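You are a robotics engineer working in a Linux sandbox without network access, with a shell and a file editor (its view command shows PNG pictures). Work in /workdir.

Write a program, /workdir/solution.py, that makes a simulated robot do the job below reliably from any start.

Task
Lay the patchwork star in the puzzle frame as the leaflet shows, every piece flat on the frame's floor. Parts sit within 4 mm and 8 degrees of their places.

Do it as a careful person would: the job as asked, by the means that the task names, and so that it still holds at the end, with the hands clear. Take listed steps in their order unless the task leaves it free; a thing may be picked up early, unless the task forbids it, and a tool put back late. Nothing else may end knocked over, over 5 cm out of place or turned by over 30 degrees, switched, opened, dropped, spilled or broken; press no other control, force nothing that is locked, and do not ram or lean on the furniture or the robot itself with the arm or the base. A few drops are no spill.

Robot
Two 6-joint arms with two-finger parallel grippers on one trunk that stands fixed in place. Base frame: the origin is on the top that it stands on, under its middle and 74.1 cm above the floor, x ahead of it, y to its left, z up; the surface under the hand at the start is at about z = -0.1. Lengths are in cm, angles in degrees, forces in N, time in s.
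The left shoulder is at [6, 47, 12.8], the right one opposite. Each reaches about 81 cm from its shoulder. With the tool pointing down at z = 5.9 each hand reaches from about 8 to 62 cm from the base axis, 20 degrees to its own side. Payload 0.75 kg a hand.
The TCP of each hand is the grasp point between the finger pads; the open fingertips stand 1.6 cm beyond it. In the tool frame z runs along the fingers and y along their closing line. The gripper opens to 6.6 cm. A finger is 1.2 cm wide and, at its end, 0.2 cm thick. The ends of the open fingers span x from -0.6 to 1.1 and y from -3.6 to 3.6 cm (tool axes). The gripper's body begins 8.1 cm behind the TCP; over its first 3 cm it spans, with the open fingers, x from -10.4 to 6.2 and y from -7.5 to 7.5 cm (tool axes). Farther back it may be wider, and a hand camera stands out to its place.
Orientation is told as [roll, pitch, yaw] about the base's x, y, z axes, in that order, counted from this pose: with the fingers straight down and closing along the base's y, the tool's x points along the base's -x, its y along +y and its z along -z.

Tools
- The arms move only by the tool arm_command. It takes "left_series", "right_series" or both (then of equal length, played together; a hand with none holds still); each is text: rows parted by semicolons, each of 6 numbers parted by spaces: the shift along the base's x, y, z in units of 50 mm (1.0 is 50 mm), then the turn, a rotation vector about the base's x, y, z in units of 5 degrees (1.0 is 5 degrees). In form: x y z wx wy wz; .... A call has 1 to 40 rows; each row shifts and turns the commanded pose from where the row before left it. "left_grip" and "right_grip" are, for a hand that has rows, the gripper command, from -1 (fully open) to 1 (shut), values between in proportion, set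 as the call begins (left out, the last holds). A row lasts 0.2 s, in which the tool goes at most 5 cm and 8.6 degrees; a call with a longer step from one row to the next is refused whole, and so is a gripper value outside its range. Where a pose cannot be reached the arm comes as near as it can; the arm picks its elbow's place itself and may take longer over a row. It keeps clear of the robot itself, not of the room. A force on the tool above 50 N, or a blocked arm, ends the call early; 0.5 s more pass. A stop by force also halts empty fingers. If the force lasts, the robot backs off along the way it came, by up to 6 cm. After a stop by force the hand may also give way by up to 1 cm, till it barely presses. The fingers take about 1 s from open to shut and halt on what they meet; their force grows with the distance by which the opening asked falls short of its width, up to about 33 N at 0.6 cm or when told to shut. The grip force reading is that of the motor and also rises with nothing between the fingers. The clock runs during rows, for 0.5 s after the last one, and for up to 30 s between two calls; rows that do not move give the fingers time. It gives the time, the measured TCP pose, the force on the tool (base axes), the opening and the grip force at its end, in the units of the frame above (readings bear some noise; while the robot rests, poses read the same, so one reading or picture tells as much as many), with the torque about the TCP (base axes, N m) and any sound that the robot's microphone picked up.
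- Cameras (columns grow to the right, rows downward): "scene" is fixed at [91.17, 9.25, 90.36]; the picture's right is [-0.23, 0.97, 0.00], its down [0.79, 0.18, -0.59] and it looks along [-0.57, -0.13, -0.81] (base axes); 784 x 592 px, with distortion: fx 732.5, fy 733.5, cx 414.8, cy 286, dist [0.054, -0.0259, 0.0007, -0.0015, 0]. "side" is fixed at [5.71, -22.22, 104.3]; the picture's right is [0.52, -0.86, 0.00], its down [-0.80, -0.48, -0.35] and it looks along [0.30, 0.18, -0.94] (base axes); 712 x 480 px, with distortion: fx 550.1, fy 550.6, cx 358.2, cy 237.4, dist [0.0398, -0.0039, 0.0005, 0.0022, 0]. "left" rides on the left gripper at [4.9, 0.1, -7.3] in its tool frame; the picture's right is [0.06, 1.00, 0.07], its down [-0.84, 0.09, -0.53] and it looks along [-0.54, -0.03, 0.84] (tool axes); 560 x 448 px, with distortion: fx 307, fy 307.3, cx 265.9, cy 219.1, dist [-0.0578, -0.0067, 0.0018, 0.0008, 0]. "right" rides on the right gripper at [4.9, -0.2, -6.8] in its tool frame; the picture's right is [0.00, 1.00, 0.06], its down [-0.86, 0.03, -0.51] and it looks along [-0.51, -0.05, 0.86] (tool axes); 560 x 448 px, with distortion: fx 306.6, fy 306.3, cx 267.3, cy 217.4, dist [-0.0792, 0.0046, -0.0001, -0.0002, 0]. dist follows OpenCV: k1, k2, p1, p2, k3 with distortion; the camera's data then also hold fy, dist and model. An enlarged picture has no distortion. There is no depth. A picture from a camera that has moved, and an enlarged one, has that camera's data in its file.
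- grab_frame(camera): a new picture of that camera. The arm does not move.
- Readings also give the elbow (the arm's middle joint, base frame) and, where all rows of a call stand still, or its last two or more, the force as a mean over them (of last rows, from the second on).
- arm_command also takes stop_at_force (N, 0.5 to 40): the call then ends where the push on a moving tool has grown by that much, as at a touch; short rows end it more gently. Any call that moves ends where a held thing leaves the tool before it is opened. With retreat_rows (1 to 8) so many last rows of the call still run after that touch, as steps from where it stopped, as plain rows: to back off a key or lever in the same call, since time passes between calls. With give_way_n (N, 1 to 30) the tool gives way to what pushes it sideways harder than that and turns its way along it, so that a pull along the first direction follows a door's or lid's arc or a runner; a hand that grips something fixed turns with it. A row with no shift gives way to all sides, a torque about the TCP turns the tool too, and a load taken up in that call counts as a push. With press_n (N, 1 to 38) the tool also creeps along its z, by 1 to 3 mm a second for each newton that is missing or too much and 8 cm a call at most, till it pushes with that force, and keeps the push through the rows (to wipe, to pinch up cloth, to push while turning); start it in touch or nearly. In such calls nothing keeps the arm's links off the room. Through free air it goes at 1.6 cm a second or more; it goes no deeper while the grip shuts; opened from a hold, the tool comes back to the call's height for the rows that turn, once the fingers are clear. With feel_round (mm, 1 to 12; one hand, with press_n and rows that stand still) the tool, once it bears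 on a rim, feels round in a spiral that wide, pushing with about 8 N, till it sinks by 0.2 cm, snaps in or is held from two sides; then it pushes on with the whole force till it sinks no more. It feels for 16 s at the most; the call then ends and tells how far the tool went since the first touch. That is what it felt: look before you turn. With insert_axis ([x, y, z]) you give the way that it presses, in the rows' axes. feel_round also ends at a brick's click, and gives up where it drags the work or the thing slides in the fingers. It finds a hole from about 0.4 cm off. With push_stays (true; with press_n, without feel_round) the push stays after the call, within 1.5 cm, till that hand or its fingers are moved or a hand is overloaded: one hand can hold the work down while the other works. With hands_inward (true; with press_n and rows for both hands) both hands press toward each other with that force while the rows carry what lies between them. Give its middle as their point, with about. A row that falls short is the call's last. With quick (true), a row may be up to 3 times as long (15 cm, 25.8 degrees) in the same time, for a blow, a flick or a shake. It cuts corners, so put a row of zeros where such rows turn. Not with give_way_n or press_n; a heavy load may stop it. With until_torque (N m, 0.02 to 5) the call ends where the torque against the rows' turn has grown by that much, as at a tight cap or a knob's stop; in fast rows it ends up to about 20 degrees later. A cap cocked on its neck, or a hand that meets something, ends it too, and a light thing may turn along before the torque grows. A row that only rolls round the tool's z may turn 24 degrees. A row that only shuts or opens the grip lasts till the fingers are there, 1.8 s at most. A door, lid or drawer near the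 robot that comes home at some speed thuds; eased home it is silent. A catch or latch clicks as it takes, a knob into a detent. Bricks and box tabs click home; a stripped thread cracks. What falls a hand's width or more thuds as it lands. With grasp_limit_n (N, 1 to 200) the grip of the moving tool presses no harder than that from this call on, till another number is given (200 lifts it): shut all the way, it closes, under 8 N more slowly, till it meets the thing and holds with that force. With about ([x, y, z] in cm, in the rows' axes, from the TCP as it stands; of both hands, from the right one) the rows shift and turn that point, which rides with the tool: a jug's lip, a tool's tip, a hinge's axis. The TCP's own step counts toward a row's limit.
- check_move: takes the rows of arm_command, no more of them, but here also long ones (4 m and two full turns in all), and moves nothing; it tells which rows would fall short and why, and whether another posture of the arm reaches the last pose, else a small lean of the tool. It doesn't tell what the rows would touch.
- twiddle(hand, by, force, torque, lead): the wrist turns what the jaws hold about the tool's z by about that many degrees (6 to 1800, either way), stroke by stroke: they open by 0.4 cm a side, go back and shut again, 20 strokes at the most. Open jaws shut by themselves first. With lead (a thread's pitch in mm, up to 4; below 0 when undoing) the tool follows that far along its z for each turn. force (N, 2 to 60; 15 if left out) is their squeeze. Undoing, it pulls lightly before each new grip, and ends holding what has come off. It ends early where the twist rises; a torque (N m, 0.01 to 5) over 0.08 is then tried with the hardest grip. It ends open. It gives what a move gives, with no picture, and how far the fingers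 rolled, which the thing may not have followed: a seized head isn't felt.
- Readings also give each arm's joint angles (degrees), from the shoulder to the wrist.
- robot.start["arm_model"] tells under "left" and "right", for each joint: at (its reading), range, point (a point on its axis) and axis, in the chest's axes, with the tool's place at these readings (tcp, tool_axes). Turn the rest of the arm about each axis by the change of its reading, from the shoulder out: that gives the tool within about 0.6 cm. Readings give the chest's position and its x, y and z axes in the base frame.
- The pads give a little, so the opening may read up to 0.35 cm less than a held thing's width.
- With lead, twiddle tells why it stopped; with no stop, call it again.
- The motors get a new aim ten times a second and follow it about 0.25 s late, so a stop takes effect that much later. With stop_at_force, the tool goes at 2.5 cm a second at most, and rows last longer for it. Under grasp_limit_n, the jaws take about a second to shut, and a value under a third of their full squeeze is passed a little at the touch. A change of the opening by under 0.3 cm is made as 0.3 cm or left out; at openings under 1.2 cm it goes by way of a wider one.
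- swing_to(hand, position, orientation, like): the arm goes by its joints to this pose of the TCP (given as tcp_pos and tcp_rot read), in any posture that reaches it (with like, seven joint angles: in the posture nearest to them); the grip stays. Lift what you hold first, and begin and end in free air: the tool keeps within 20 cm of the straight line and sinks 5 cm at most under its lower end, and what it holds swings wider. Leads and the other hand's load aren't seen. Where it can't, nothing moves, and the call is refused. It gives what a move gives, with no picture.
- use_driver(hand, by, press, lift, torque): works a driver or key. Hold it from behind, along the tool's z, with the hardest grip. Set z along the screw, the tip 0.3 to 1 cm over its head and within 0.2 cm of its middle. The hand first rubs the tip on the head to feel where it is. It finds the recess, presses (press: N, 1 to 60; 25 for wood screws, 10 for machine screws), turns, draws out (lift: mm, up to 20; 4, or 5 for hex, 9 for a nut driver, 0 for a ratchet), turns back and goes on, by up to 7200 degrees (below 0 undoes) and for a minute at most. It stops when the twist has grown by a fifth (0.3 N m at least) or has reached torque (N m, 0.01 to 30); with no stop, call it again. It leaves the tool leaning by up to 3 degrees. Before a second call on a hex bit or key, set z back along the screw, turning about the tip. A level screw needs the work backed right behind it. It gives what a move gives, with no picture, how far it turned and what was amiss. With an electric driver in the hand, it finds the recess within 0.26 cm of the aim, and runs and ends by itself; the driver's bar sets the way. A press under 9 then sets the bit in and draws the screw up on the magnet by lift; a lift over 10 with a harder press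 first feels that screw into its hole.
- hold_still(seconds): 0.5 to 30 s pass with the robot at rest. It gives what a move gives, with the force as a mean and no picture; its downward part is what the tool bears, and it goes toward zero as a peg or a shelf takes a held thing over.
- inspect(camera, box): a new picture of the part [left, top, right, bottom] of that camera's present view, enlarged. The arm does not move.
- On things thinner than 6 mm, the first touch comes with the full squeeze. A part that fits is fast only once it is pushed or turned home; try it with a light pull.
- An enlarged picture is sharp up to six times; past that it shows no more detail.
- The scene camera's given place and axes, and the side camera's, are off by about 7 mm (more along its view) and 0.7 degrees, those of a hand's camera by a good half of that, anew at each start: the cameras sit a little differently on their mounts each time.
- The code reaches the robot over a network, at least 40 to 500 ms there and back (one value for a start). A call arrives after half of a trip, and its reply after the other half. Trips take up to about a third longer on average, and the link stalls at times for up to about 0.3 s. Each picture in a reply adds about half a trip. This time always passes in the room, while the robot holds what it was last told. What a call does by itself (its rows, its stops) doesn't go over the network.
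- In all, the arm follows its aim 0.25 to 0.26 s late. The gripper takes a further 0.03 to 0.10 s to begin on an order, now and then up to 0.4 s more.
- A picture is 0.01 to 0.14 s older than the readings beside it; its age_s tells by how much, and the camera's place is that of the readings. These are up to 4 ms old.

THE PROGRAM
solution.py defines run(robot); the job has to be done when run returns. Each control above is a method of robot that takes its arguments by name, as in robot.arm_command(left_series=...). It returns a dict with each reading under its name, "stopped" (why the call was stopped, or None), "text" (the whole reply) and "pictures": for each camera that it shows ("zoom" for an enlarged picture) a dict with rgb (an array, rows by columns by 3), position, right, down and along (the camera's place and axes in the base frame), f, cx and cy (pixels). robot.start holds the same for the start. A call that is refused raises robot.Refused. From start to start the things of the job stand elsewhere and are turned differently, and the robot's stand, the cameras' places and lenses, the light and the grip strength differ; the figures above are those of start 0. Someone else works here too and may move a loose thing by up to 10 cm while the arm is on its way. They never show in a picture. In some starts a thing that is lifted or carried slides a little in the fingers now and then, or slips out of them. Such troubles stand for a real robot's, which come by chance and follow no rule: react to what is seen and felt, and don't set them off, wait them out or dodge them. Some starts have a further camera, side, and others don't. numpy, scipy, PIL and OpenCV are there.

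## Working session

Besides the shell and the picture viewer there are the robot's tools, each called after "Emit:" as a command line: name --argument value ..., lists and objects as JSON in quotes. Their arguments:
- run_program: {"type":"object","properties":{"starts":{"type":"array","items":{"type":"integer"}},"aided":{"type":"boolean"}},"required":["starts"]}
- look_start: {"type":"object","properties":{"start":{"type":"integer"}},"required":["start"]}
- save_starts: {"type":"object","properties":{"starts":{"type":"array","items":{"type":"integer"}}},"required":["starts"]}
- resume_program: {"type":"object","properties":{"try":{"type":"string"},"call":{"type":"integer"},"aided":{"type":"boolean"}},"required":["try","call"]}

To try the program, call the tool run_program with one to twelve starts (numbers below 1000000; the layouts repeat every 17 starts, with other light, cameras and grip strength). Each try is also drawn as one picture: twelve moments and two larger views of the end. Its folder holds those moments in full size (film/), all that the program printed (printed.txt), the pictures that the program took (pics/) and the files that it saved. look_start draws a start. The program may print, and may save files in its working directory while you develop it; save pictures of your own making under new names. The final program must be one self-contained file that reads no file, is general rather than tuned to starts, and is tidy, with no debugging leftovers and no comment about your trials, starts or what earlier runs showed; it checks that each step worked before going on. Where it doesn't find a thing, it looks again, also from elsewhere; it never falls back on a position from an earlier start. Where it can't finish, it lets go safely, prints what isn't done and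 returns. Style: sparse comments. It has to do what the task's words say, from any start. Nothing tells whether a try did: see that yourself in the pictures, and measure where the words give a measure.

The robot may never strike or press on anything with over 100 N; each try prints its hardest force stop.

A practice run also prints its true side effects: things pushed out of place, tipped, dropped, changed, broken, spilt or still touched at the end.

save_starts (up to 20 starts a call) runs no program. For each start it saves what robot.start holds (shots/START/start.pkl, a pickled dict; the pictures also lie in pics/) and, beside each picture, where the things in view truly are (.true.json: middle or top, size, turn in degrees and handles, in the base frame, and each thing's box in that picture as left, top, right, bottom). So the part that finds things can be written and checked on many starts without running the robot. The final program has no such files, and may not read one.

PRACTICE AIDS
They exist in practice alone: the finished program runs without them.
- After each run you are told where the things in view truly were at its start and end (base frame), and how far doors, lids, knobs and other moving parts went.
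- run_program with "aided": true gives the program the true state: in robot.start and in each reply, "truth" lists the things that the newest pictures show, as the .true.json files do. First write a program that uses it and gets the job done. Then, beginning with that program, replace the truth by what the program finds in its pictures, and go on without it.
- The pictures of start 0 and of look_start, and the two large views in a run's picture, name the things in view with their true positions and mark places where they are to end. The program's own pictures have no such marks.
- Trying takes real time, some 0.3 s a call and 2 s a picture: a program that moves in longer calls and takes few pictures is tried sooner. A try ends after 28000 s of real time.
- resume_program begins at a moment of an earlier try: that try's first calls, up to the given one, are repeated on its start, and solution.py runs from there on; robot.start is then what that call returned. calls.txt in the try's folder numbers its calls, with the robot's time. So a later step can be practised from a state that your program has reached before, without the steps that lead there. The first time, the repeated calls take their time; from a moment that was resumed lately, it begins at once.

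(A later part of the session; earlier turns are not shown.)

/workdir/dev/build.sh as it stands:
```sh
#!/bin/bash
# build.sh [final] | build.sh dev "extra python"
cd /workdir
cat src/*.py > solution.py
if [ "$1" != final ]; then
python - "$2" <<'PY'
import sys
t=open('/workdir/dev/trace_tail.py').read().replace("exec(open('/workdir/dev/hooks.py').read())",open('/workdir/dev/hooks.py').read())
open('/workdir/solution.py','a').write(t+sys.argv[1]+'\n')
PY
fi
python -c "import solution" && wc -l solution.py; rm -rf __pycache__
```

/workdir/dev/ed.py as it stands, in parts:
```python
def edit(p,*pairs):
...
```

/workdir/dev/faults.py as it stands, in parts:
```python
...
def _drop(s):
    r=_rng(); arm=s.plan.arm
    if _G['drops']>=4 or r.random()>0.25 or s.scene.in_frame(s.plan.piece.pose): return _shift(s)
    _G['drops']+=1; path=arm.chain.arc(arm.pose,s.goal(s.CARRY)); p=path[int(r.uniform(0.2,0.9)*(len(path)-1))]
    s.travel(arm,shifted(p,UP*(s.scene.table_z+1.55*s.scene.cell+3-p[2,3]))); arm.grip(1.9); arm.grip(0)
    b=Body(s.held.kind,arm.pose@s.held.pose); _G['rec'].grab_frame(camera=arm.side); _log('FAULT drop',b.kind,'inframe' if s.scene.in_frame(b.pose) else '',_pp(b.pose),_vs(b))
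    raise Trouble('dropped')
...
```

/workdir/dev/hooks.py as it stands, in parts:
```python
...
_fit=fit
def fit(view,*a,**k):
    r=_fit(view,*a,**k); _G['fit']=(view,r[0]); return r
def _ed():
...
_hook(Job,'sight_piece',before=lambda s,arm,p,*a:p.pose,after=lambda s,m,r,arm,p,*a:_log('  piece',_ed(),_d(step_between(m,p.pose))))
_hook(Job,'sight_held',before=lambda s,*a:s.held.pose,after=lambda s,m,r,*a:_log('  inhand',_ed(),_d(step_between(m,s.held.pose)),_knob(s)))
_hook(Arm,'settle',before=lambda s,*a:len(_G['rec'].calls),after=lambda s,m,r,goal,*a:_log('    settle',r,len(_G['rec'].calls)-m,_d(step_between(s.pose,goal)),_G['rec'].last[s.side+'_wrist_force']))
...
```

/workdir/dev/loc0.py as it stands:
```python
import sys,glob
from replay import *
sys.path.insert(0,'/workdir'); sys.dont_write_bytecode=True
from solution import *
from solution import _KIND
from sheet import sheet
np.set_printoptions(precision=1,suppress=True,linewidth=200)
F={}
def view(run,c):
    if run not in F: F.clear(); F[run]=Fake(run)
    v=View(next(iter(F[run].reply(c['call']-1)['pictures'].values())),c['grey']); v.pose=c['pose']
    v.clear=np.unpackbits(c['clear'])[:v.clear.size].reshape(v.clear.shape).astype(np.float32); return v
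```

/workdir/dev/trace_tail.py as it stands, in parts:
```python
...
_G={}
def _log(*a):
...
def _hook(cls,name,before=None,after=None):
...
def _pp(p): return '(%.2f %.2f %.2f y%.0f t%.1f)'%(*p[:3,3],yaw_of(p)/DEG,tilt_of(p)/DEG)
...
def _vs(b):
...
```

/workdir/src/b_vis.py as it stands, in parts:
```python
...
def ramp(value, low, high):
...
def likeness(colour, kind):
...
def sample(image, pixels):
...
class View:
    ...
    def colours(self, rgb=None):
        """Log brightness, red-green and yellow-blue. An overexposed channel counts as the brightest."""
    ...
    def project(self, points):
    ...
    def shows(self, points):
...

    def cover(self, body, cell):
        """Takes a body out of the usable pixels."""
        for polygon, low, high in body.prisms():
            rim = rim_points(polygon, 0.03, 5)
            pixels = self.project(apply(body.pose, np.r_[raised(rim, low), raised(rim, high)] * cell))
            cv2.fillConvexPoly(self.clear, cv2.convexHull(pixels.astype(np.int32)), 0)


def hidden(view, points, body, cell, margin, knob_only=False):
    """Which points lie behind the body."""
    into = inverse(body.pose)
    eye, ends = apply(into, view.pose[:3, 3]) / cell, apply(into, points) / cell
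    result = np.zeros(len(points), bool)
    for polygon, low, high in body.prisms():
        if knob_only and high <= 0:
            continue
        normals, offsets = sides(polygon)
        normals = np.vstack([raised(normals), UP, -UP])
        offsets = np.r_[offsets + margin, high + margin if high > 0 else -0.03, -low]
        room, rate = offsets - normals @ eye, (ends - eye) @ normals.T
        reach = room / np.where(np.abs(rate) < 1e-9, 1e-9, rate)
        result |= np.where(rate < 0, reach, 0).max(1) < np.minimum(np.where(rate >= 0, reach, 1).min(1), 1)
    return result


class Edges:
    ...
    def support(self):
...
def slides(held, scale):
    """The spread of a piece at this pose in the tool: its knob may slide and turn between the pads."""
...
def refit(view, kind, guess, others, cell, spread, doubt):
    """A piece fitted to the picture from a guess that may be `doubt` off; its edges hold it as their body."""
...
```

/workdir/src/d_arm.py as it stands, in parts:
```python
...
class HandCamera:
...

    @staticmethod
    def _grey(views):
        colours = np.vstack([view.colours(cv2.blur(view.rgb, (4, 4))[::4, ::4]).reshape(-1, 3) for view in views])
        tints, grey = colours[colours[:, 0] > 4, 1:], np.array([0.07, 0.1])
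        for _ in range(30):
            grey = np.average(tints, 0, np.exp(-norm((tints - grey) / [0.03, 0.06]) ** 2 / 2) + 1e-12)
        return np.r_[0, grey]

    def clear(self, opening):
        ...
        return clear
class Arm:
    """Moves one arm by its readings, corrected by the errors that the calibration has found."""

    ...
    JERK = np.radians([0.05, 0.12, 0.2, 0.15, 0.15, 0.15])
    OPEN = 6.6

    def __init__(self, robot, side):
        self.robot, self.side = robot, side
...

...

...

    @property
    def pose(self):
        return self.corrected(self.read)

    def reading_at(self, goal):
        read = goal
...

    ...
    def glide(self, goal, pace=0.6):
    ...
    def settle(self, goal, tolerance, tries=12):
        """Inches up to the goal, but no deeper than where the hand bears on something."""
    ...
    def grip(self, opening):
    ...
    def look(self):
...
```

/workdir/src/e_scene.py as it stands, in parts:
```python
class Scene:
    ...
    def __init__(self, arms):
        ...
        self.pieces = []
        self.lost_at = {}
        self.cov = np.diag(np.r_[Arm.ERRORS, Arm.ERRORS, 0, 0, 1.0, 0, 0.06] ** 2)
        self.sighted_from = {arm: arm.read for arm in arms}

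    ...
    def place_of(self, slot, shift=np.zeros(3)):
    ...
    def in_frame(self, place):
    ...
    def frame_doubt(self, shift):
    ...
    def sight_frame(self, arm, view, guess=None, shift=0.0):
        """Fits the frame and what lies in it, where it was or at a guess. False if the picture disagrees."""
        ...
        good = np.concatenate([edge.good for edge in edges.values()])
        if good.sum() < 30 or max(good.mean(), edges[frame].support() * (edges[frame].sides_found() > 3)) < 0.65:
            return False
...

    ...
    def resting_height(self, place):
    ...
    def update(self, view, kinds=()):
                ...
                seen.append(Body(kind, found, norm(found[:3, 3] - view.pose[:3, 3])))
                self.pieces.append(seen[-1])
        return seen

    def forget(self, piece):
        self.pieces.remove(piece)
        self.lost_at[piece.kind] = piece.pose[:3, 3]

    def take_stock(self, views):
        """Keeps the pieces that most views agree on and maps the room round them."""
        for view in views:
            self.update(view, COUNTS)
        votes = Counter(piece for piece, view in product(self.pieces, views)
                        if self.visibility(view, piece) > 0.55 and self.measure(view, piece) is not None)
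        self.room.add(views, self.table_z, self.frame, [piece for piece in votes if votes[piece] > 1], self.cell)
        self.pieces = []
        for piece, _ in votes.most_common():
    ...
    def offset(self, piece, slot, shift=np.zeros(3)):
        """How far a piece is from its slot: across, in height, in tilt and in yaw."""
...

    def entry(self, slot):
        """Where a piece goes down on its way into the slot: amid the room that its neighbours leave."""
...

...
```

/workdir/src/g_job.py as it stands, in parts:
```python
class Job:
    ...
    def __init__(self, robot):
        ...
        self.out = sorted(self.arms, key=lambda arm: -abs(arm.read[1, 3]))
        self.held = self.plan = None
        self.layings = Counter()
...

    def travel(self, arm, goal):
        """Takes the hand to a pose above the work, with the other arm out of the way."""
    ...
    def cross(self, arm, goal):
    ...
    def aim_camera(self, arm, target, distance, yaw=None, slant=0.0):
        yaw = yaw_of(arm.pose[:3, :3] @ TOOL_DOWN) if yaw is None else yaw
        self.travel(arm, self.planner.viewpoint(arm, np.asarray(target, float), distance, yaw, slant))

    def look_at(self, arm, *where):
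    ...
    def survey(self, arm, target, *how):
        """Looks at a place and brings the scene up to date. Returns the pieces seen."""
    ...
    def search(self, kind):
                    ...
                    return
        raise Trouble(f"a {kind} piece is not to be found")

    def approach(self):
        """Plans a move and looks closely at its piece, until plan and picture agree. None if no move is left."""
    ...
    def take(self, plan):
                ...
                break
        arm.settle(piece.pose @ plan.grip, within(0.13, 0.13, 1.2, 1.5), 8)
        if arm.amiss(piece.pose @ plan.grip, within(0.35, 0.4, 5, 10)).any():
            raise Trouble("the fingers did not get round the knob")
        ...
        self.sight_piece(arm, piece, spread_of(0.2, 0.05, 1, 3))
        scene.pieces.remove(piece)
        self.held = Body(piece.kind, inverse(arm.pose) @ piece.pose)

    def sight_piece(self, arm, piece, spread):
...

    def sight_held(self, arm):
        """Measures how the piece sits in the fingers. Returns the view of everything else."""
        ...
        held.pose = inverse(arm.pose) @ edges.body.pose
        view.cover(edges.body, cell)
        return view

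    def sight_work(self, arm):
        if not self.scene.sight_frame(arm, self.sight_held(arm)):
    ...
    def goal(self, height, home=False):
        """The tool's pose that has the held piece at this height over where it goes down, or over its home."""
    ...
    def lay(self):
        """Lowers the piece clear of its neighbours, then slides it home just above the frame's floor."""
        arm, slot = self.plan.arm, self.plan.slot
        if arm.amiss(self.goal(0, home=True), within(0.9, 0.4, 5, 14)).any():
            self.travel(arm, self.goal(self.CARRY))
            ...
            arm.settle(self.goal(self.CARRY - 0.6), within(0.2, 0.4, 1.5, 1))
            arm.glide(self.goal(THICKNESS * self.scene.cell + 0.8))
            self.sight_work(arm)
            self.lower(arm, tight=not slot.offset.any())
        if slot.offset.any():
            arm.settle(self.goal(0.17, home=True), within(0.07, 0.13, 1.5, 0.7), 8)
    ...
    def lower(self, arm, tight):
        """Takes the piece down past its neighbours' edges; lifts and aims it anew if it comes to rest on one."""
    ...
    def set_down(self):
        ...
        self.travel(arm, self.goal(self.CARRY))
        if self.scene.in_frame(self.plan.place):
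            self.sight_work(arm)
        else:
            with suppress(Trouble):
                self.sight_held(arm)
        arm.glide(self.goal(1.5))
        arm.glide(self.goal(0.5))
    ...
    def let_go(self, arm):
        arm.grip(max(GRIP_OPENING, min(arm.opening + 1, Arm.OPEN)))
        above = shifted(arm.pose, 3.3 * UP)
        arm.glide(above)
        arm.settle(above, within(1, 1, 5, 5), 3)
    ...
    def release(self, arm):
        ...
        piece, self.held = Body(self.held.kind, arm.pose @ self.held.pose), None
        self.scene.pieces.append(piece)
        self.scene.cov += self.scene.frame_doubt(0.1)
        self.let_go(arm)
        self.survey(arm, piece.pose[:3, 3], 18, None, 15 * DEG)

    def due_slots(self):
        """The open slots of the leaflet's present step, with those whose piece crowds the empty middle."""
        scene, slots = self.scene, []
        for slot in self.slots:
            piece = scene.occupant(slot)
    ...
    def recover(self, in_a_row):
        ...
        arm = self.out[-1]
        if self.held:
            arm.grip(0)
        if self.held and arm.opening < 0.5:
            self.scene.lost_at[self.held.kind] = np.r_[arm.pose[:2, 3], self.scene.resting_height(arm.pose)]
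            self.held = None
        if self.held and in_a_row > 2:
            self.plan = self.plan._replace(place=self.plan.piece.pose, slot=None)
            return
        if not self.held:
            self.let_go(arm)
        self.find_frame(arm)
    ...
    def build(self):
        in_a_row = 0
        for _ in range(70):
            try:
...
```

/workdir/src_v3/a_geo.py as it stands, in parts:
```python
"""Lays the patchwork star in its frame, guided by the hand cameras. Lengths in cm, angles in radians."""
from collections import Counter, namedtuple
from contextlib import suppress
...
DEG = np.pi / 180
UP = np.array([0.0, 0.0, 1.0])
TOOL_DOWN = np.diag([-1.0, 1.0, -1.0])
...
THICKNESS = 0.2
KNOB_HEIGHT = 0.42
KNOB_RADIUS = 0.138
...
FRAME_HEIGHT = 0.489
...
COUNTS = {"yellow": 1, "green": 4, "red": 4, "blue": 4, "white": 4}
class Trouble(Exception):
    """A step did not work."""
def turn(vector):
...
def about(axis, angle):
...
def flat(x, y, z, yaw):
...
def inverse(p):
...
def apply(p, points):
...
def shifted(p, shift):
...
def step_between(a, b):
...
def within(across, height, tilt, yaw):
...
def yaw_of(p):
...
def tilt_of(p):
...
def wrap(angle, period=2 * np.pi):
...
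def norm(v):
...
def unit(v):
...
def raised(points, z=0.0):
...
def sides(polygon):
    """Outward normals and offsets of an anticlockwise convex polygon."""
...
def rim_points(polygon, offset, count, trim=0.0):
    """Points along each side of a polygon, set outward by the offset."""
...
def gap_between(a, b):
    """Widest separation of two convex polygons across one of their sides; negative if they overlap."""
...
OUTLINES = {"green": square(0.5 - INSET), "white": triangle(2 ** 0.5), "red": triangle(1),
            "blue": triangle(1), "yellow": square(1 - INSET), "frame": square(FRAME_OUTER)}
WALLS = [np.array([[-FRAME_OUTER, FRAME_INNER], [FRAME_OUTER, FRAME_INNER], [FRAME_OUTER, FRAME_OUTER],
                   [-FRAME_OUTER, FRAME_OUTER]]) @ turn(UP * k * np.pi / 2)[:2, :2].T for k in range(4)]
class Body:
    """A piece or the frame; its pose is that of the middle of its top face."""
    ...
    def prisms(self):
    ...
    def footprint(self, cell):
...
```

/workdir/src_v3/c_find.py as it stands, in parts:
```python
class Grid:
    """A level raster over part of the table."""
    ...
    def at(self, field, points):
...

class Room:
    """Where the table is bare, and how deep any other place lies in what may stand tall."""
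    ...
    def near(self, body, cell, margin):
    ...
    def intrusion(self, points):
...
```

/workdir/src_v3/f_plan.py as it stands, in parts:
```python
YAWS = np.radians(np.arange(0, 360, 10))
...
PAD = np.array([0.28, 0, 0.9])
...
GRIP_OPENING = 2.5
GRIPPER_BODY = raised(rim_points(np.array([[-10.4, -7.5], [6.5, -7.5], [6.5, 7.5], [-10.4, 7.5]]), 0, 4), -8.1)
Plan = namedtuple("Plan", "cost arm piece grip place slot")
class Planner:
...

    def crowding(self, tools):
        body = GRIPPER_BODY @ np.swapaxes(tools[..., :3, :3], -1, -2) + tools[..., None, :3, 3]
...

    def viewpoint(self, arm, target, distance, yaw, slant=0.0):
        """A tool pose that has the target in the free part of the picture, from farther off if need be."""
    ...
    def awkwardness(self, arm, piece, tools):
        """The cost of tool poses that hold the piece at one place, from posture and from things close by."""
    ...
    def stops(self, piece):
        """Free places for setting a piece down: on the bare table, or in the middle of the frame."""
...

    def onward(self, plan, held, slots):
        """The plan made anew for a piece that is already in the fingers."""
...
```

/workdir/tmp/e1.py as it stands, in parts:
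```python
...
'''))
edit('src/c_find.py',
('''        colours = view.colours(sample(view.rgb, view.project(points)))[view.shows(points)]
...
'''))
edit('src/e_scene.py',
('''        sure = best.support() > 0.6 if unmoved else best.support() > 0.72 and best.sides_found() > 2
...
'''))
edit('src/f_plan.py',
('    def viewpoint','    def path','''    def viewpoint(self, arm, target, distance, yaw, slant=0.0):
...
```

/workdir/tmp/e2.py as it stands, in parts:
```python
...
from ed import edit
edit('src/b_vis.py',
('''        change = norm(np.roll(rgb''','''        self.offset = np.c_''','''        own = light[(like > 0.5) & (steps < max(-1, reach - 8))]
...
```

View /workdir/tmp/a.png

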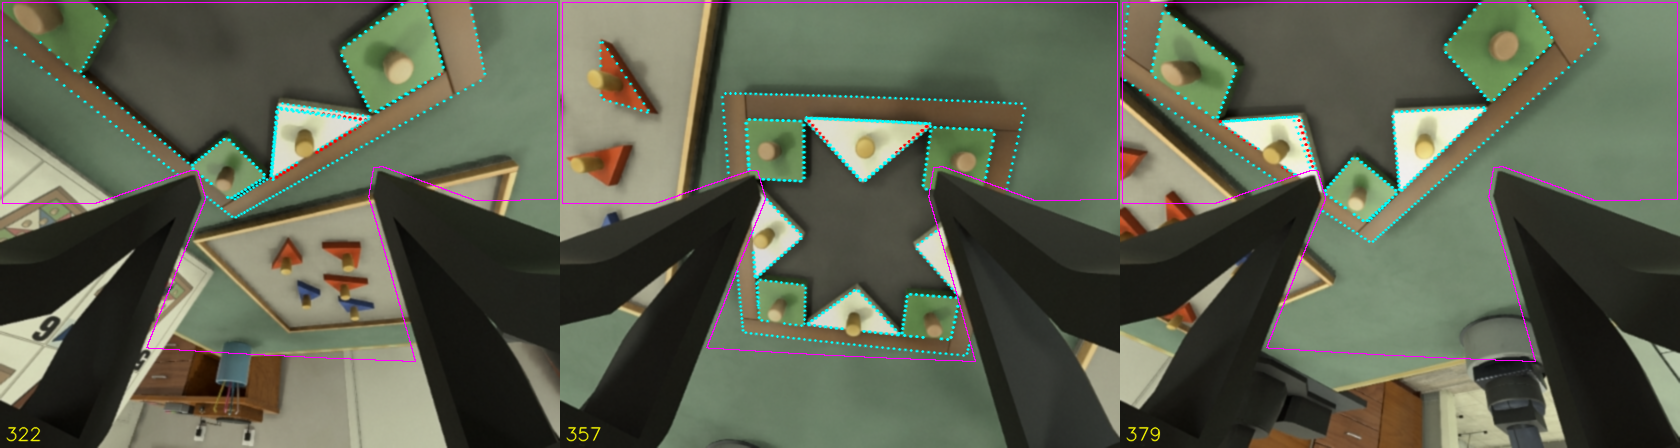

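```bash
cd /workdir/dev && cat > e_.py <<'EOF'
from ed import edit
edit('src/b_vis.py',
('    def cover(self','\n\ndef hidden','''    def without(self, bodies, cell):
        """The usable pixels that show none of these bodies."""
        clear = self.clear.copy()
        for body in bodies:
            for polygon, low, high in body.prisms():
                rim = rim_points(polygon, 0.03, 5)
                pixels = self.project(apply(body.pose, np.r_[raised(rim, low), raised(rim, high)] * cell))
                cv2.fillConvexPoly(clear, cv2.convexHull(pixels.astype(np.int32)), 0)
        return clear
'''))
edit('src/c_find.py',
('class Room:','''def tint_of(view, body, cell):
    """Hue and saturation of a piece's face, as a complex number."""
    points = apply(body.pose, raised(rim_points(body.outline * 0.7, 0, 8)) * cell)
    return np.median(view.colours(sample(view.rgb, view.project(points))), 0)[1:] @ [1, 1j]


def depths(eye, rays, body, cell):
    """How far along each ray each prism of a body lies, for each of its poses; infinite if the ray passes by."""
    found = []
    for polygon, low, high in body.prisms():
        normals, offsets = sides(polygon)
        normals = np.vstack([raised(normals), UP, -UP]) @ np.swapaxes(body.pose[..., :3, :3], -1, -2)
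        room = (np.r_[offsets, high, -low] * cell - (normals * (eye - body.pose[..., None, :3, 3])).sum(-1))[..., None]
        rate = (normals / room).astype(np.float32) @ rays.T.astype(np.float32)
        enter, leave = np.where(room < 0, rate, np.inf).min(-2), np.where(room < 0, 0, rate).max(-2)
        found.append(np.where(enter > leave, 1 / np.maximum(enter, 1e-9), np.inf))
    return np.array(found)


class Silhouettes:
    """Finds a piece in any attitude near a place, from where several views show its colour and its knob's."""

    def __init__(self, views, kind, tint, others, cell, near):
        self.kind, self.cell = kind, cell
        self.radius = norm(OUTLINES[kind]).max() * cell
        evidence = [self._evidence(view, tint, others) for view in views]
        level = Grid(near[:2] - 11, near[:2] + 11, 0.5).points.reshape(-1, 2)
        spots, votes = np.vstack([raised(level, near[2] + z) for z in (1.5, 3.5)]), 0
        for view, weights in zip(views, evidence):
            blur = 0.25 * self.radius * view.focal[0] / norm(view.pose[:3, 3] - near)
            share = cv2.GaussianBlur(np.maximum(weights[..., 0], 0), (0, 0), blur)
            votes = votes + np.sqrt(sample(share, view.project(spots)).clip(0)) * view.shows(spots)
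        self.centre, self.bundles = spots[votes.argmax()], []
        disc = Grid((-1, -1), (1, 1), 0.065).points
        for view, weights in zip(views, evidence):
            eye = view.pose[:3, 3]
            points = self.centre + raised(disc[norm(disc) < 1] * (self.radius + 1.3)) @ view.pose[:3, :3].T
            rays = unit(points - eye)
            behind = np.vstack([(near[2] - eye[2]) / rays[:, 2], *(depths(eye, rays, other, cell) for other in others)])
            self.bundles.append((eye, rays, sample(weights, view.project(points)), behind.min(0) + 0.5))

    def _evidence(self, view, tint, others):
        """How much each pixel speaks for or against the piece's face, and its knob."""
        colour = view.colours()
        free = [view.without([other for other in others if other.kind in kinds], self.cell)
                for kinds in ([self.kind], ["yellow", "frame"])]
        face = likeness(colour, self.kind)
        if self.kind == "white":
            face *= ramp(colour[..., 0] - np.percentile(np.r_[colour[face * free[0] > 0.5, 0], 0], 70), 0.03, 0.18)
        elif tint:
            ratio = colour[..., 1:] @ [1, 1j] / tint
            face *= ramp(np.abs(np.angle(ratio)), 26 * DEG, 14 * DEG) * ramp(np.abs(ratio), 0.5, 0.75)
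        return (np.dstack([face - 0.4, likeness(colour, "knob") * (1 - face) - 0.5]) * np.dstack(free)).astype(np.float32)

    def _scores(self, places):
        """The evidence that each pose takes in, and the number of rays that meet it."""
        total = area = 0
        for eye, rays, weights, behind in self.bundles:
            plate, knob = depths(eye, rays, Body(self.kind, places), self.cell)
            plate, knob = plate < np.minimum(knob, behind), knob < np.minimum(plate, behind)
            total, area = total + plate @ weights[:, 0] + knob @ weights[:, 1], area + (plate | knob).sum(-1)
        return total, area

    def best(self):
        """The pose that a narrowing random search ends at, or None if it does not explain the pictures."""
        random = np.random.default_rng(0)
        turned_over = pose(-UP * THICKNESS * self.cell, turn(unit(np.array([1.0, 1, 0])) * np.pi))
        places = pose(self.centre + random.normal(0, 0.15 * self.radius, (1200, 3)),
                      Rotation.from_quat(random.normal(size=(1200, 4))).as_matrix())
        scores = np.concatenate([self._scores(part)[0] for part in np.split(places, 12)])
        for keep, size in zip(np.geomspace(60, 4, 50).astype(int), np.geomspace(0.3, 0.025, 50)):
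            steps = random.normal(0, size, (keep * 12, 6)) * (random.random((keep * 12, 6)) < 0.5)
            steps = pose(steps[:, :3] * 0.6 * self.radius, Rotation.from_rotvec(steps[:, 3:]).as_matrix())
            steps[::12], steps[1::12] = np.eye(4), turned_over
            places = places[np.argsort(-scores)[:keep], None] @ steps.reshape(keep, 12, 4, 4)
            scores = self._scores(places)[0]
            places, scores = places[np.arange(keep), scores.argmax(1)], scores.max(1)
        place = places[scores.argmax()]
        score, area = self._scores(place)
        coloured = sum(np.maximum(weights[:, 0], 0).sum() for _, _, weights, _ in self.bundles)
        self.quality = score / max(area, 1), score / max(coloured, 1), area / len(self.bundles)
        return place


class Room:'''))
edit('src/e_scene.py',
("good.sum() < 30","good.sum() < 12"),
('    def entry(self',None,'''    def hemmed_in(self, slot):
        return any(kind == "yellow" for kind in [slot.kind, *(p.kind for p in self.pieces if self.in_frame(p.pose))])

    def leeway(self, kind, places):
        """The gap that a piece would have to the nearest neighbour or wall, at each of these places."""
        outlines = OUTLINES[kind] * self.cell @ np.swapaxes(places[..., :2, :2], -1, -2) + places[..., None, :2, 3]
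        walls = [apply(self.frame.pose, raised(wall) * self.cell)[:, :2] for wall in WALLS]
        return np.min([gap_between(outlines, other) for other in walls + [p.footprint(self.cell) for p in self.pieces]], 0)

    def entry(self, slot):
        """Where a piece goes down on its way into the slot: amid the room that its neighbours leave."""
        steps = np.linspace(-1, 1, 13)
        trials = np.array(list(product(steps, steps, steps[::2])))
        places = (self.place_of(slot, slot.outward + slot.offset * (not self.hemmed_in(slot)))
                  @ pose(trials * (0.15, 0.15, 0), about("z", trials[:, 2] * 1.5 * DEG)))
        return places[np.argmax(np.minimum(self.leeway(slot.kind, places), 0.45) - 0.05 * norm(trials) ** 2)]

    def home(self, slot):
        return self.entry(slot) if self.hemmed_in(slot) else self.place_of(slot, slot.outward)


'''))
edit('src/g_job.py',
("        view.cover(edges.body, cell)\n","        view.clear = view.without([edges.body], cell)\n"),
("""            self.lower(arm, tight=not slot.offset.any())
""","""            self.lower(arm, scene.hemmed_in(slot) or scene.leeway(slot.kind, scene.entry(slot)) < 0.15)
"""),
("""        arm, slot = self.plan.arm, self.plan.slot
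        if arm.amiss""","""        arm, slot, scene = self.plan.arm, self.plan.slot, self.scene
        if arm.amiss"""),
("arm.glide(self.goal(THICKNESS * self.scene.cell + 0.8))","arm.glide(self.goal(THICKNESS * scene.cell + 0.8))"))
edit('dev/hooks.py',
("r=_fit(view,*a,**k); _G['fit']=(view,r[0]); return r","r=_fit(view,*a,**k); _G['fit']=(view,r[0]); _G['sups']=_G.get('sups',[])[-2:]+[next(iter(r[0].values())).support()]; return r"),
("_log('  inhand',_ed(),","_log('  inhand','all %.2f'%max(_G['sups']),"))
EOF
python e_.py && ./build.sh dev && cat > loc2.py <<'EOF'
from loc0 import *
from locnew import draw
import time
ims=[]
for f in sorted(glob.glob('/workdir/tmp/take_018*.pkl')):
    C,Q=pickle.load(open(f,'rb'))
    for i,q in enumerate(Q):
        if len(q['views'])<2 or i and q['kind']==Q[i-1]['kind'] and len(Q[i-1]['views'])==5: continue
        V=[view(q['run'],c) for c in q['views'][:4]]
        for kind in COUNTS:
            O=[Body(*o) for o in q['views'][0]['others']]; cell=q['views'][0]['cell']
            T=[c['chain'][0] for c in C if c['kind']==kind and c['chain'][0]]
            T=[tint_of(view(q['run'],t),Body(kind,t['guess']),cell) for t in T[:3]]
            if not T and kind!='white': continue
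            if kind==q['kind'] and sum(o.kind==kind for o in O)==COUNTS[kind]: O.remove([o for o in O if o.kind==kind][-1])
            s=Silhouettes(V,kind,np.mean(T) if T else 0,O,cell,np.r_[q['place'][:2],O[0].pose[2,3]-FRAME_HEIGHT*cell]); P=s.best()
            print('+' if kind==q['kind'] else '    -',q['run'][4:],q['call'],kind,len(V),P[:3,3],'tilt %.0f q %.2f %.2f %.0f'%(tilt_of(P)/DEG,*s.quality))
EOF
python loc2.py
```

```text
1723 solution.py
+ start18 81 green 2 [27.8 29.5  1. ] tilt 1 q 0.53 1.05 228
    - start18 81 red 2 [37.7 16.7  6.6] tilt 61 q 0.20 0.93 62
    - start18 81 white 2 [21.1 32.1 -1.3] tilt 130 q 0.08 0.57 104
    - start18 714 green 2 [ 55.8 -11.1   6.7] tilt 79 q 0.04 0.43 38
+ start18 714 red 2 [ 44.9 -14.8   1.1] tilt 25 q 0.52 1.13 128
    - start18 714 white 2 [ 57.2 -13.5   0.6] tilt 65 q 0.26 0.49 91
    - start18 895 green 4 [48.3 -1.6 -1.8] tilt 8 q 0.05 0.24 4
+ start18 895 red 4 [42.  -1.9  2.4] tilt 15 q 0.47 0.74 110
    - start18 895 white 4 [42.8  1.9  1.4] tilt 6 q 0.47 0.99 144
+ start19 140 green 4 [26.6  7.9  3.7] tilt 1 q 0.51 0.97 262
    - start19 140 white 4 [27.6 15.4  1.5] tilt 160 q 0.24 0.63 166
+ start20 80 green 4 [31.9 11.9  2.4] tilt 4 q 0.49 0.97 236
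    - start20 80 white 4 [26.9 20.9  2.7] tilt 155 q 0.34 0.71 189
+ start21 79 green 2 [30.3  6.7  2.6] tilt 10 q 0.54 1.04 266
    - start21 79 red 2 [42.8 19.8  6.2] tilt 114 q 0.23 12.46 27
    - start21 79 white 2 [18.9 17.3  3.1] tilt 93 q 0.02 0.19 104
    - start21 246 green 2 [ 26.9 -44.7  -1.6] tilt 5 q 0.33 9.38 14
    - start21 246 red 2 [ 26.3 -42.9  -1.4] tilt 32 q 0.38 9.38 12
+ start21 246 white 2 [ 38.5 -31.4   1.2] tilt 5 q 0.55 1.04 132
    - start21 432 green 4 [ 60.1 -11.9   5.3] tilt 77 q 0.24 0.68 17
+ start21 432 red 4 [ 45.4 -13.5   1. ] tilt 113 q 0.52 1.18 103
    - start21 432 white 4 [57.  -4.9  2.9] tilt 97 q 0.43 0.62 161
    - start22 402 green 4 [ 56.1 -38.1  -1.4] tilt 24 q 0.34 1.10 62
+ start22 402 red 4 [ 43.1 -39.5   2. ] tilt 64 q 0.27 1.06 118
    - start22 402 white 4 [ 54.4 -31.1   3.2] tilt 126 q 0.20 0.62 144
    - start23 502 green 4 [ 51.9 -58.6  -2.4] tilt 89 q 0.01 0.10 56
+ start23 502 red 4 [ 41.1 -46.9   0.8] tilt 95 q 0.50 1.29 75
    - start23 502 white 4 [ 35.1 -34.3   9.8] tilt 132 q 0.11 0.49 160
+ start24 81 green 2 [35.  27.7  0.6] tilt 0 q 0.54 1.07 229
    - start24 81 red 2 [21.9 15.2 -2. ] tilt 83 q 0.00 0.00 5
    - start24 81 blue 2 [33.9 36.5  0.7] tilt 10 q 0.07 14.48 100
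    - start24 81 white 2 [22.1 28.  -1.1] tilt 148 q 0.14 0.75 86
    - start24 283 green 2 [ 14.1 -31.9  -1.7] tilt 10 q 0.34 14.79 22
    - start24 283 red 2 [ 14.9 -29.4  -2.1] tilt 23 q 0.19 5.19 14
    - start24 283 blue 2 [ 13.2 -29.6  -2.8] tilt 163 q 0.00 0.00 0
+ start24 283 white 2 [ 24.1 -18.1   1.3] tilt 11 q 0.55 1.03 129
    - start24 585 green 4 [15.3 14.1 -1.3] tilt 87 q 0.00 0.00 2
    - start24 585 red 4 [31.3 13.7  3.4] tilt 122 q 0.08 23.83 75
+ start24 585 blue 4 [26.3 26.2  1.3] tilt 114 q 0.51 1.10 119
    - start24 585 white 4 [33.2 34.2 11.1] tilt 154 q 0.09 0.84 262
+ start25 81 green 4 [35.  23.5  2.5] tilt 136 q 0.57 0.99 278
    - start25 81 white 4 [23.  27.5  1.3] tilt 80 q 0.20 0.58 88
```

```bash
cd /workdir/dev && cat > e_.py <<'EOF'
from ed import edit
edit('src/a_geo.py',("from collections import Counter, namedtuple","from collections import Counter, defaultdict, namedtuple"))
edit('src/c_find.py',
("def __init__(self, views, kind, tint, others, cell, near):","        self.centre, self.bundles",'''def __init__(self, views, kind, tint, others, cell, near, room):
        self.kind, self.cell = kind, cell
        self.radius = norm(OUTLINES[kind]).max() * cell
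        evidence = [self._evidence(view, tint, others) for view in views]
        level = Grid(near[:2] - 11, near[:2] + 11, 0.5).points.reshape(-1, 2)
        spots = np.vstack([raised(level, near[2] + z) for z in (1.5, 3.5)])
        votes = -10.0 * (room.grid.at(room.depth, spots) > 1)
        for view, weights in zip(views, evidence):
            blur = 0.25 * self.radius * view.focal[0] / norm(view.pose[:3, 3] - near)
            share, around = (cv2.GaussianBlur(np.maximum(weights[..., 0], 0), (0, 0), k * blur) for k in (1, 3))
            votes += np.sqrt(sample(share - around, view.project(spots)).clip(0)) * view.shows(spots)
'''),
("        self.quality = score","\n\nclass Room",'''        self.quality = score / max(area, 1), score / max(coloured, 1), area / len(self.bundles)
        return place if score > max(0.25 * area, 0.7 * coloured, 25 * len(self.bundles)) else None
'''))
edit('src/d_arm.py',("    OPEN = 6.6\n","    OPEN = 6.6\n    EMPTY = 0.35\n"))
edit('src/e_scene.py',
("        self.lost_at = {}\n","        self.lost_at = {}\n        self.tints = defaultdict(list)\n"),
("""                self.pieces.append(seen[-1])
        return seen
""","""                self.pieces.append(seen[-1])
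        for piece in seen:
            self.tints[piece.kind].append(tint_of(view, piece, self.cell))
        return seen

    def locate(self, views, piece):
        \"\"\"A piece that fell near this one's place, however it lies; None if the views do not show it.\"\"\"
        tint = np.median(self.tints[piece.kind] or [(0, 0)], 0) @ [1, 1j]
        near = np.r_[piece.pose[:2, 3], self.table_z]
        place = Silhouettes(views, piece.kind, tint, self.around(piece), self.cell, near, self.room).best()
        return None if place is None or not 0 < place[2, 3] - near[2] < 6 else Body(piece.kind, place)

    def lies_flat(self, piece):
        return tilt_of(piece.pose) < 6 * DEG and abs(piece.pose[2, 3] - self.resting_height(piece.pose)) < 0.6
"""))
edit('src/c_find.py',
('''    """Hue and saturation of a piece's face, as a complex number."""
''',''),("0)[1:] @ [1, 1j]\n","0)[1:]\n"))
edit('src/f_plan.py',
('''    def crowding(self, tools):''','    def viewpoint','''    @staticmethod
    def body_points(tools):
        return GRIPPER_BODY @ np.swapaxes(tools[..., :3, :3], -1, -2) + tools[..., None, :3, 3]

    def crowding(self, tools):
        return 0.5 * np.maximum(self.room.intrusion(self.body_points(tools)) + 1, 0) ** 2

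'''),
('''    def onward(self''','''    def face_grips(self, piece):
        """Grips on a piece's two faces: the cost, the tool's pose as it comes and once it holds, and the slant from
        which the piece falls flat when let go."""
        cell = self.scene.cell
        normals, offsets = sides(piece.outline * cell)
        for yaw, side, skew in product(YAWS, (UP, -UP), np.radians([-20, 0, 20])):
            out = about("z", yaw)[:, 0]
            edge = 1 / (normals @ out[:2] / offsets).max()
            depth = min(edge - KNOB_RADIUS * cell - 0.4, 1.9)
            pads = pose(out * (edge - depth + 0.7) - UP * THICKNESS * cell / 2, np.c_[np.cross(out, side), side, -out])
            yield (1 + 2 * (1.9 - depth) ** 2 + 2 * abs(skew), pads @ pose(rotation=about("x", skew)) @ pose(-PAD),
                   pads @ pose(-PAD), pose(rotation=about("y", -48 * DEG) @ about("z", -yaw)))

    def stooping(self, arm, piece, tools):
        """Like awkwardness, for tool poses that lean so far that the gripper's body comes near the table or a knob."""
        body, ground = self.body_points(tools), self.scene.frame.pose[2, 3]
        for other in self.scene.pieces:
            knob = apply(other.pose, UP * KNOB_HEIGHT * self.scene.cell)
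            ground = np.maximum(ground, knob[2] - np.maximum(norm(body[..., :2] - knob[:2]) - 3.5, 0))
        return (self.awkwardness(arm, piece, tools) + 3 * np.maximum(ground + 1.2 - body[..., 2], 0).max(-1) ** 2
                + 4 * (1 + tools[..., 2, 2]))

    def rescue(self, piece, arms):
        """A plan to take a fallen piece by its knob or its faces and stand it on a free place."""
        cell = self.scene.cell
        by_knob = [(4 * (1 + grip[2, 2]), grip, grip, pose()) for grip in self.grips().reshape(-1, 4, 4)]
        costs, comings, grips, slants = map(np.array, zip(*by_knob, *self.face_grips(piece)))
        taking = np.array([costs + self.stooping(arm, piece, piece.pose @ comings) for arm in arms])
        which, best = np.unravel_index(taking.argmin(), taking.shape)
        gripped = Body(piece.kind, piece.pose @ comings[best] @ inverse(grips[best]))
        sunk = (apply(slants[best], raised(piece.outline, -THICKNESS))[:, 2].min() + THICKNESS) * cell
        plan = Plan(25, arms[which], gripped, grips[best], None, None)
        for stop in self.stops(piece):
            places = pose(stop - UP * sunk, about("z", YAWS)) @ slants[best]
            cost = taking.min() + self.stooping(plan.arm, piece, places @ plan.grip) + 0.03 * abs(stop[1])
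            plan = min(plan, plan._replace(cost=cost.min(), place=places[cost.argmin()]), key=itemgetter(0))
        if plan.place is None:
            raise Trouble(f"a fallen {piece.kind} piece is out of reach")
        return plan

    def onward(self'''))
edit('src/g_job.py',
("self.held = self.plan = None","self.held = self.fallen = self.plan = None"),
('''        raise Trouble(f"a {kind} piece is not to be found")
''','''        self.fallen = Body(kind, pose(place))
        raise Trouble(f"a {kind} piece is not to be found")

    def look_round(self, arm, piece, distance):
        """Looks from four sides for a piece that fell."""
        place, views = piece.pose[:3, 3], []
        heading = np.arctan2(*(place - arm.chain.shoulder)[1::-1])
        for yaw in np.radians([135, 45, -45, -135]) * (-1 if wrap(arm.yaw - heading) < 0 else 1):
            views.append(self.look_at(arm, place, distance, heading + yaw, 30 * DEG))
            self.scene.sight_frame(arm, views[-1])
        return self.scene.locate(views, piece)

    def rescue(self):
        """Finds the piece that fell and picks it up, unless it lies flat."""
        arm = self.out[-1]
        piece = self.look_round(arm, self.fallen, 28)
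        if piece and not self.scene.lies_flat(piece):
            self.fallen, arm = piece, self.planner.rescue(piece, self.arms).arm
        piece = piece and self.look_round(arm, piece, 19)
        if piece and self.scene.lies_flat(piece):
            self.scene.pieces.append(piece)
        elif piece:
            self.plan = self.planner.rescue(piece, [arm])
            self.pick_up(self.plan)
        self.fallen = None

    def pick_up(self, plan):
        arm, tool = plan.arm, plan.piece.pose @ plan.grip
        arm.grip(GRIP_OPENING + 0.3)
        self.travel(arm, tool @ pose(-4 * UP))
        for back in (2.5, 1.2, 0):
            arm.settle(tool @ pose(-back * UP), within(0.13, 0.13, 1.5, 1.5), 6)
        arm.grip(0)
        if arm.opening < Arm.EMPTY:
            raise Trouble("the fingers missed the fallen piece")
        self.held, self.fallen = Body(plan.piece.kind, inverse(plan.grip)), None
        arm.glide(shifted(arm.pose, 7 * UP), 1.2)
        self.travel(arm, self.goal(7.5))
'''),
("yaw = yaw_of(arm.pose[:3, :3] @ TOOL_DOWN) if yaw is None else yaw\n        self.travel(arm, self.planner.viewpoint(arm, np.asarray(target, float), distance, yaw, slant))",
 "yaw = arm.yaw if yaw is None else yaw\n        self.travel(arm, self.planner.viewpoint(arm, np.asarray(target, float), distance, yaw, slant))"),
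('''        arm.settle(piece.pose @ plan.grip, within(0.13, 0.13, 1.2, 1.5), 8)
''','''        scene.forget(piece)
        self.fallen = piece
        arm.settle(piece.pose @ plan.grip, within(0.13, 0.13, 1.2, 1.5), 8)
'''),
('''        scene.pieces.remove(piece)
        self.held = Body(piece.kind, inverse(arm.pose) @ piece.pose)
''','''        self.held, self.fallen = Body(piece.kind, inverse(arm.pose) @ piece.pose), None
'''),
('    def sight_held(self','    def sight_work','''    def holds_knob(self):
        return self.held is not None and self.held.pose[2, 2] < -0.5

    def sight_held(self, arm):
        """Measures how the piece sits in the fingers. Returns the view of everything else."""
        view, cell, held = arm.look(), self.scene.cell, self.held
        if arm.opening < Arm.EMPTY:
            raise Trouble("the piece has left the fingers")
        if self.holds_knob():
            fits = {scale: refit(view, held.kind, arm.pose @ held.pose, [], cell, slides(held.pose, scale), 0.1 + 0.16 * scale)
                    for scale in (1, 2.5, 5)}
            edges = fits[max(fits, key=lambda scale: fits[scale].merit - 0.03 * scale)]
            if edges.support() >= 0.5:
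                held.pose = inverse(arm.pose) @ edges.body.pose
            elif self.plan.slot:
                raise Trouble("the piece is not in the fingers as it was")
        view.clear = view.without([Body(held.kind, arm.pose @ held.pose)], cell)
        return view

'''),
('''        if self.scene.in_frame(self.plan.place):
            self.sight_work(arm)
        else:
            with suppress(Trouble):
                self.sight_held(arm)
''','''        (self.sight_work if self.scene.in_frame(self.plan.place) else self.sight_held)(arm)
'''),
('''        above = shifted(arm.pose, 3.3 * UP)
''','''        if tilt_of(arm.pose) < 145 * DEG:
            arm.glide(arm.pose @ pose(-3 * UP))
        above = shifted(arm.pose, 3.3 * UP)
'''),
('''        self.scene.pieces.append(piece)
        self.scene.cov += self.scene.frame_doubt(0.1)
        self.let_go(arm)
        self.survey(arm, piece.pose[:3, 3], 18, None, 15 * DEG)
''','''        self.scene.pieces.append(piece)
        if tilt_of(piece.pose) > 10 * DEG:
            self.scene.forget(piece)
            self.fallen = piece
        self.scene.cov += self.scene.frame_doubt(0.1)
        self.let_go(arm)
        if not self.fallen:
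            self.survey(arm, piece.pose[:3, 3], 18, None, 15 * DEG)
'''),
('''        if self.held and arm.opening < 0.5:''','        if self.held and in_a_row','''        if self.held and arm.opening < Arm.EMPTY:
            place = self.scene.lost_at[self.held.kind] = np.r_[arm.pose[:2, 3], self.scene.resting_height(arm.pose)]
            self.held, self.fallen = None, Body(self.held.kind, pose(place))
'''),
('''        if self.held:
            self.plan = self.planner.onward''','''        if self.holds_knob():
            self.plan = self.planner.onward'''),
("range(70)","range(90)"),
('''                if not self.held:
                    self.plan = self.approach()''','''                if self.fallen:
                    self.rescue()
                if not self.held:
                    self.plan = self.approach()'''))
edit('src/d_arm.py',('''    def reading_at(''','''    @property
    def yaw(self):
        return yaw_of(self.pose[:3, :3] @ TOOL_DOWN)

    def reading_at('''))
open('hooks.py','a').write('''
_hook(Silhouettes,'best',after=lambda s,m,r:_log('  LOCATE',s.kind,s.centre,r is not None and _pp(r),'q %.2f %.2f %.0f'%s.quality,r is not None and _vs(Body(s.kind,r))))
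_hook(Planner,'rescue',after=lambda s,m,p,piece,arms:_log('  RESCUE',p.arm.side,'knob' if p.grip[2,2]<-0.5 else 'faces','cost %.1f lean %.0f skew %.0f'%(p.cost,180-tilt_of(p.piece.pose@p.grip)/DEG,norm(step_between(piece.pose,p.piece.pose)[3:])/DEG),'->',_pp(p.place)))
_hook(Job,'pick_up',after=lambda s,m,r,p:_log('  PICKED',p.arm.opening))
''')
edit('dev/summ.py',("|FAULT)","|FAULT|LOCATE|RESCUE|PICKED)"))
EOF
python e_.py && ./build.sh dev && sed -i 's/O\[0\].pose\[2,3\]-FRAME_HEIGHT\*cell\]); P=s.best()/O[0].pose[2,3]-FRAME_HEIGHT*cell],Room()); P=s.best()\n            if P is None: print(kind==q["kind"],end=" "); continue/; s/np.mean(T) if T/np.mean(T,0)@[1,1j] if T/' loc2.py && python loc2.py
```

```text
1837 solution.pyTraceback (most recent call last):
  File "/workdir/dev/loc2.py", line 16, in <module>
    s=Silhouettes(V,kind,np.mean(T,0)@[1,1j] if T else 0,O,cell,np.r_[q['place'][:2],O[0].pose[2,3]-FRAME_HEIGHT*cell],Room()); P=s.best()
                                                                                                                                  ~~~~~~^^
  File "/workdir/solution.py", line 1761, in g
    if after: after(s,m,r,*a,**k)
              ~~~~~^^^^^^^^^^^^^^
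  File "/workdir/solution.py", line 1824, in <lambda>
    _hook(Silhouettes,'best',after=lambda s,m,r:_log('  LOCATE',s.kind,s.centre,r is not None and _pp(r),'q %.2f %.2f %.0f'%s.quality,r is not None and _vs(Body(s.kind,r))))
                                                                                                                                                        ~~~^^^^^^^^^^^^^^^^
  File "/workdir/solution.py", line 1770, in _vs
    T=[_tbody(t) for t in _G['rec'].truth or [] if _KIND.get(t['name'])==b.kind]
                          ~~^^^^^^^
KeyError: 'rec'
```

```bash
cd /workdir/dev && sed -i 's/^from solution import _KIND//' loc0.py && ./build.sh final && python loc2.py
```

```text
1732 solution.py
+ start18 81 green 2 [27.8 29.5  1. ] tilt 1 q 0.53 1.05 228
False False False + start18 714 red 2 [ 44.9 -14.8   1.1] tilt 25 q 0.52 1.13 128
False False + start18 895 red 4 [42.  -1.9  2.4] tilt 15 q 0.47 0.74 110
    - start18 895 white 4 [42.8  1.8  1.4] tilt 4 q 0.47 0.97 143
+ start19 140 green 4 [26.6  7.9  3.7] tilt 1 q 0.51 0.97 262
False + start20 80 green 4 [31.9 11.9  2.4] tilt 4 q 0.49 0.97 236
    - start20 80 white 4 [26.9 20.9  2.7] tilt 155 q 0.34 0.71 189
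+ start21 79 green 2 [30.3  6.7  2.6] tilt 10 q 0.54 1.04 266
False False False False + start21 246 white 2 [ 38.5 -31.4   1.2] tilt 5 q 0.55 1.04 132
False + start21 432 red 4 [ 45.5 -13.4   0.8] tilt 113 q 0.51 1.17 101
    - start21 432 white 4 [56.4 -3.7  2.6] tilt 162 q 0.38 0.73 162
False + start22 402 red 4 [ 43.1 -39.5   2. ] tilt 64 q 0.27 1.06 118
False False + start23 502 red 4 [ 41.1 -46.9   0.8] tilt 95 q 0.50 1.29 75
False + start24 81 green 2 [35.  27.7  0.6] tilt 0 q 0.54 1.07 229
False False False False False False + start24 283 white 2 [ 24.1 -18.1   1.3] tilt 11 q 0.55 1.03 129
False False + start24 585 blue 4 [26.3 26.2  1.3] tilt 114 q 0.51 1.10 119
False + start25 81 green 4 [35.  23.5  2.6] tilt 135 q 0.57 0.99 232
False 
```

```bash
cd /workdir && sed -i "s/_G\['drops'\]>=4 or r.random()>0.25/_G['drops']>=5 or r.random()>0.28/" dev/faults.py && dev/build.sh dev "$(cat dev/faults.py)"
```

```text
1855 solution.py
```

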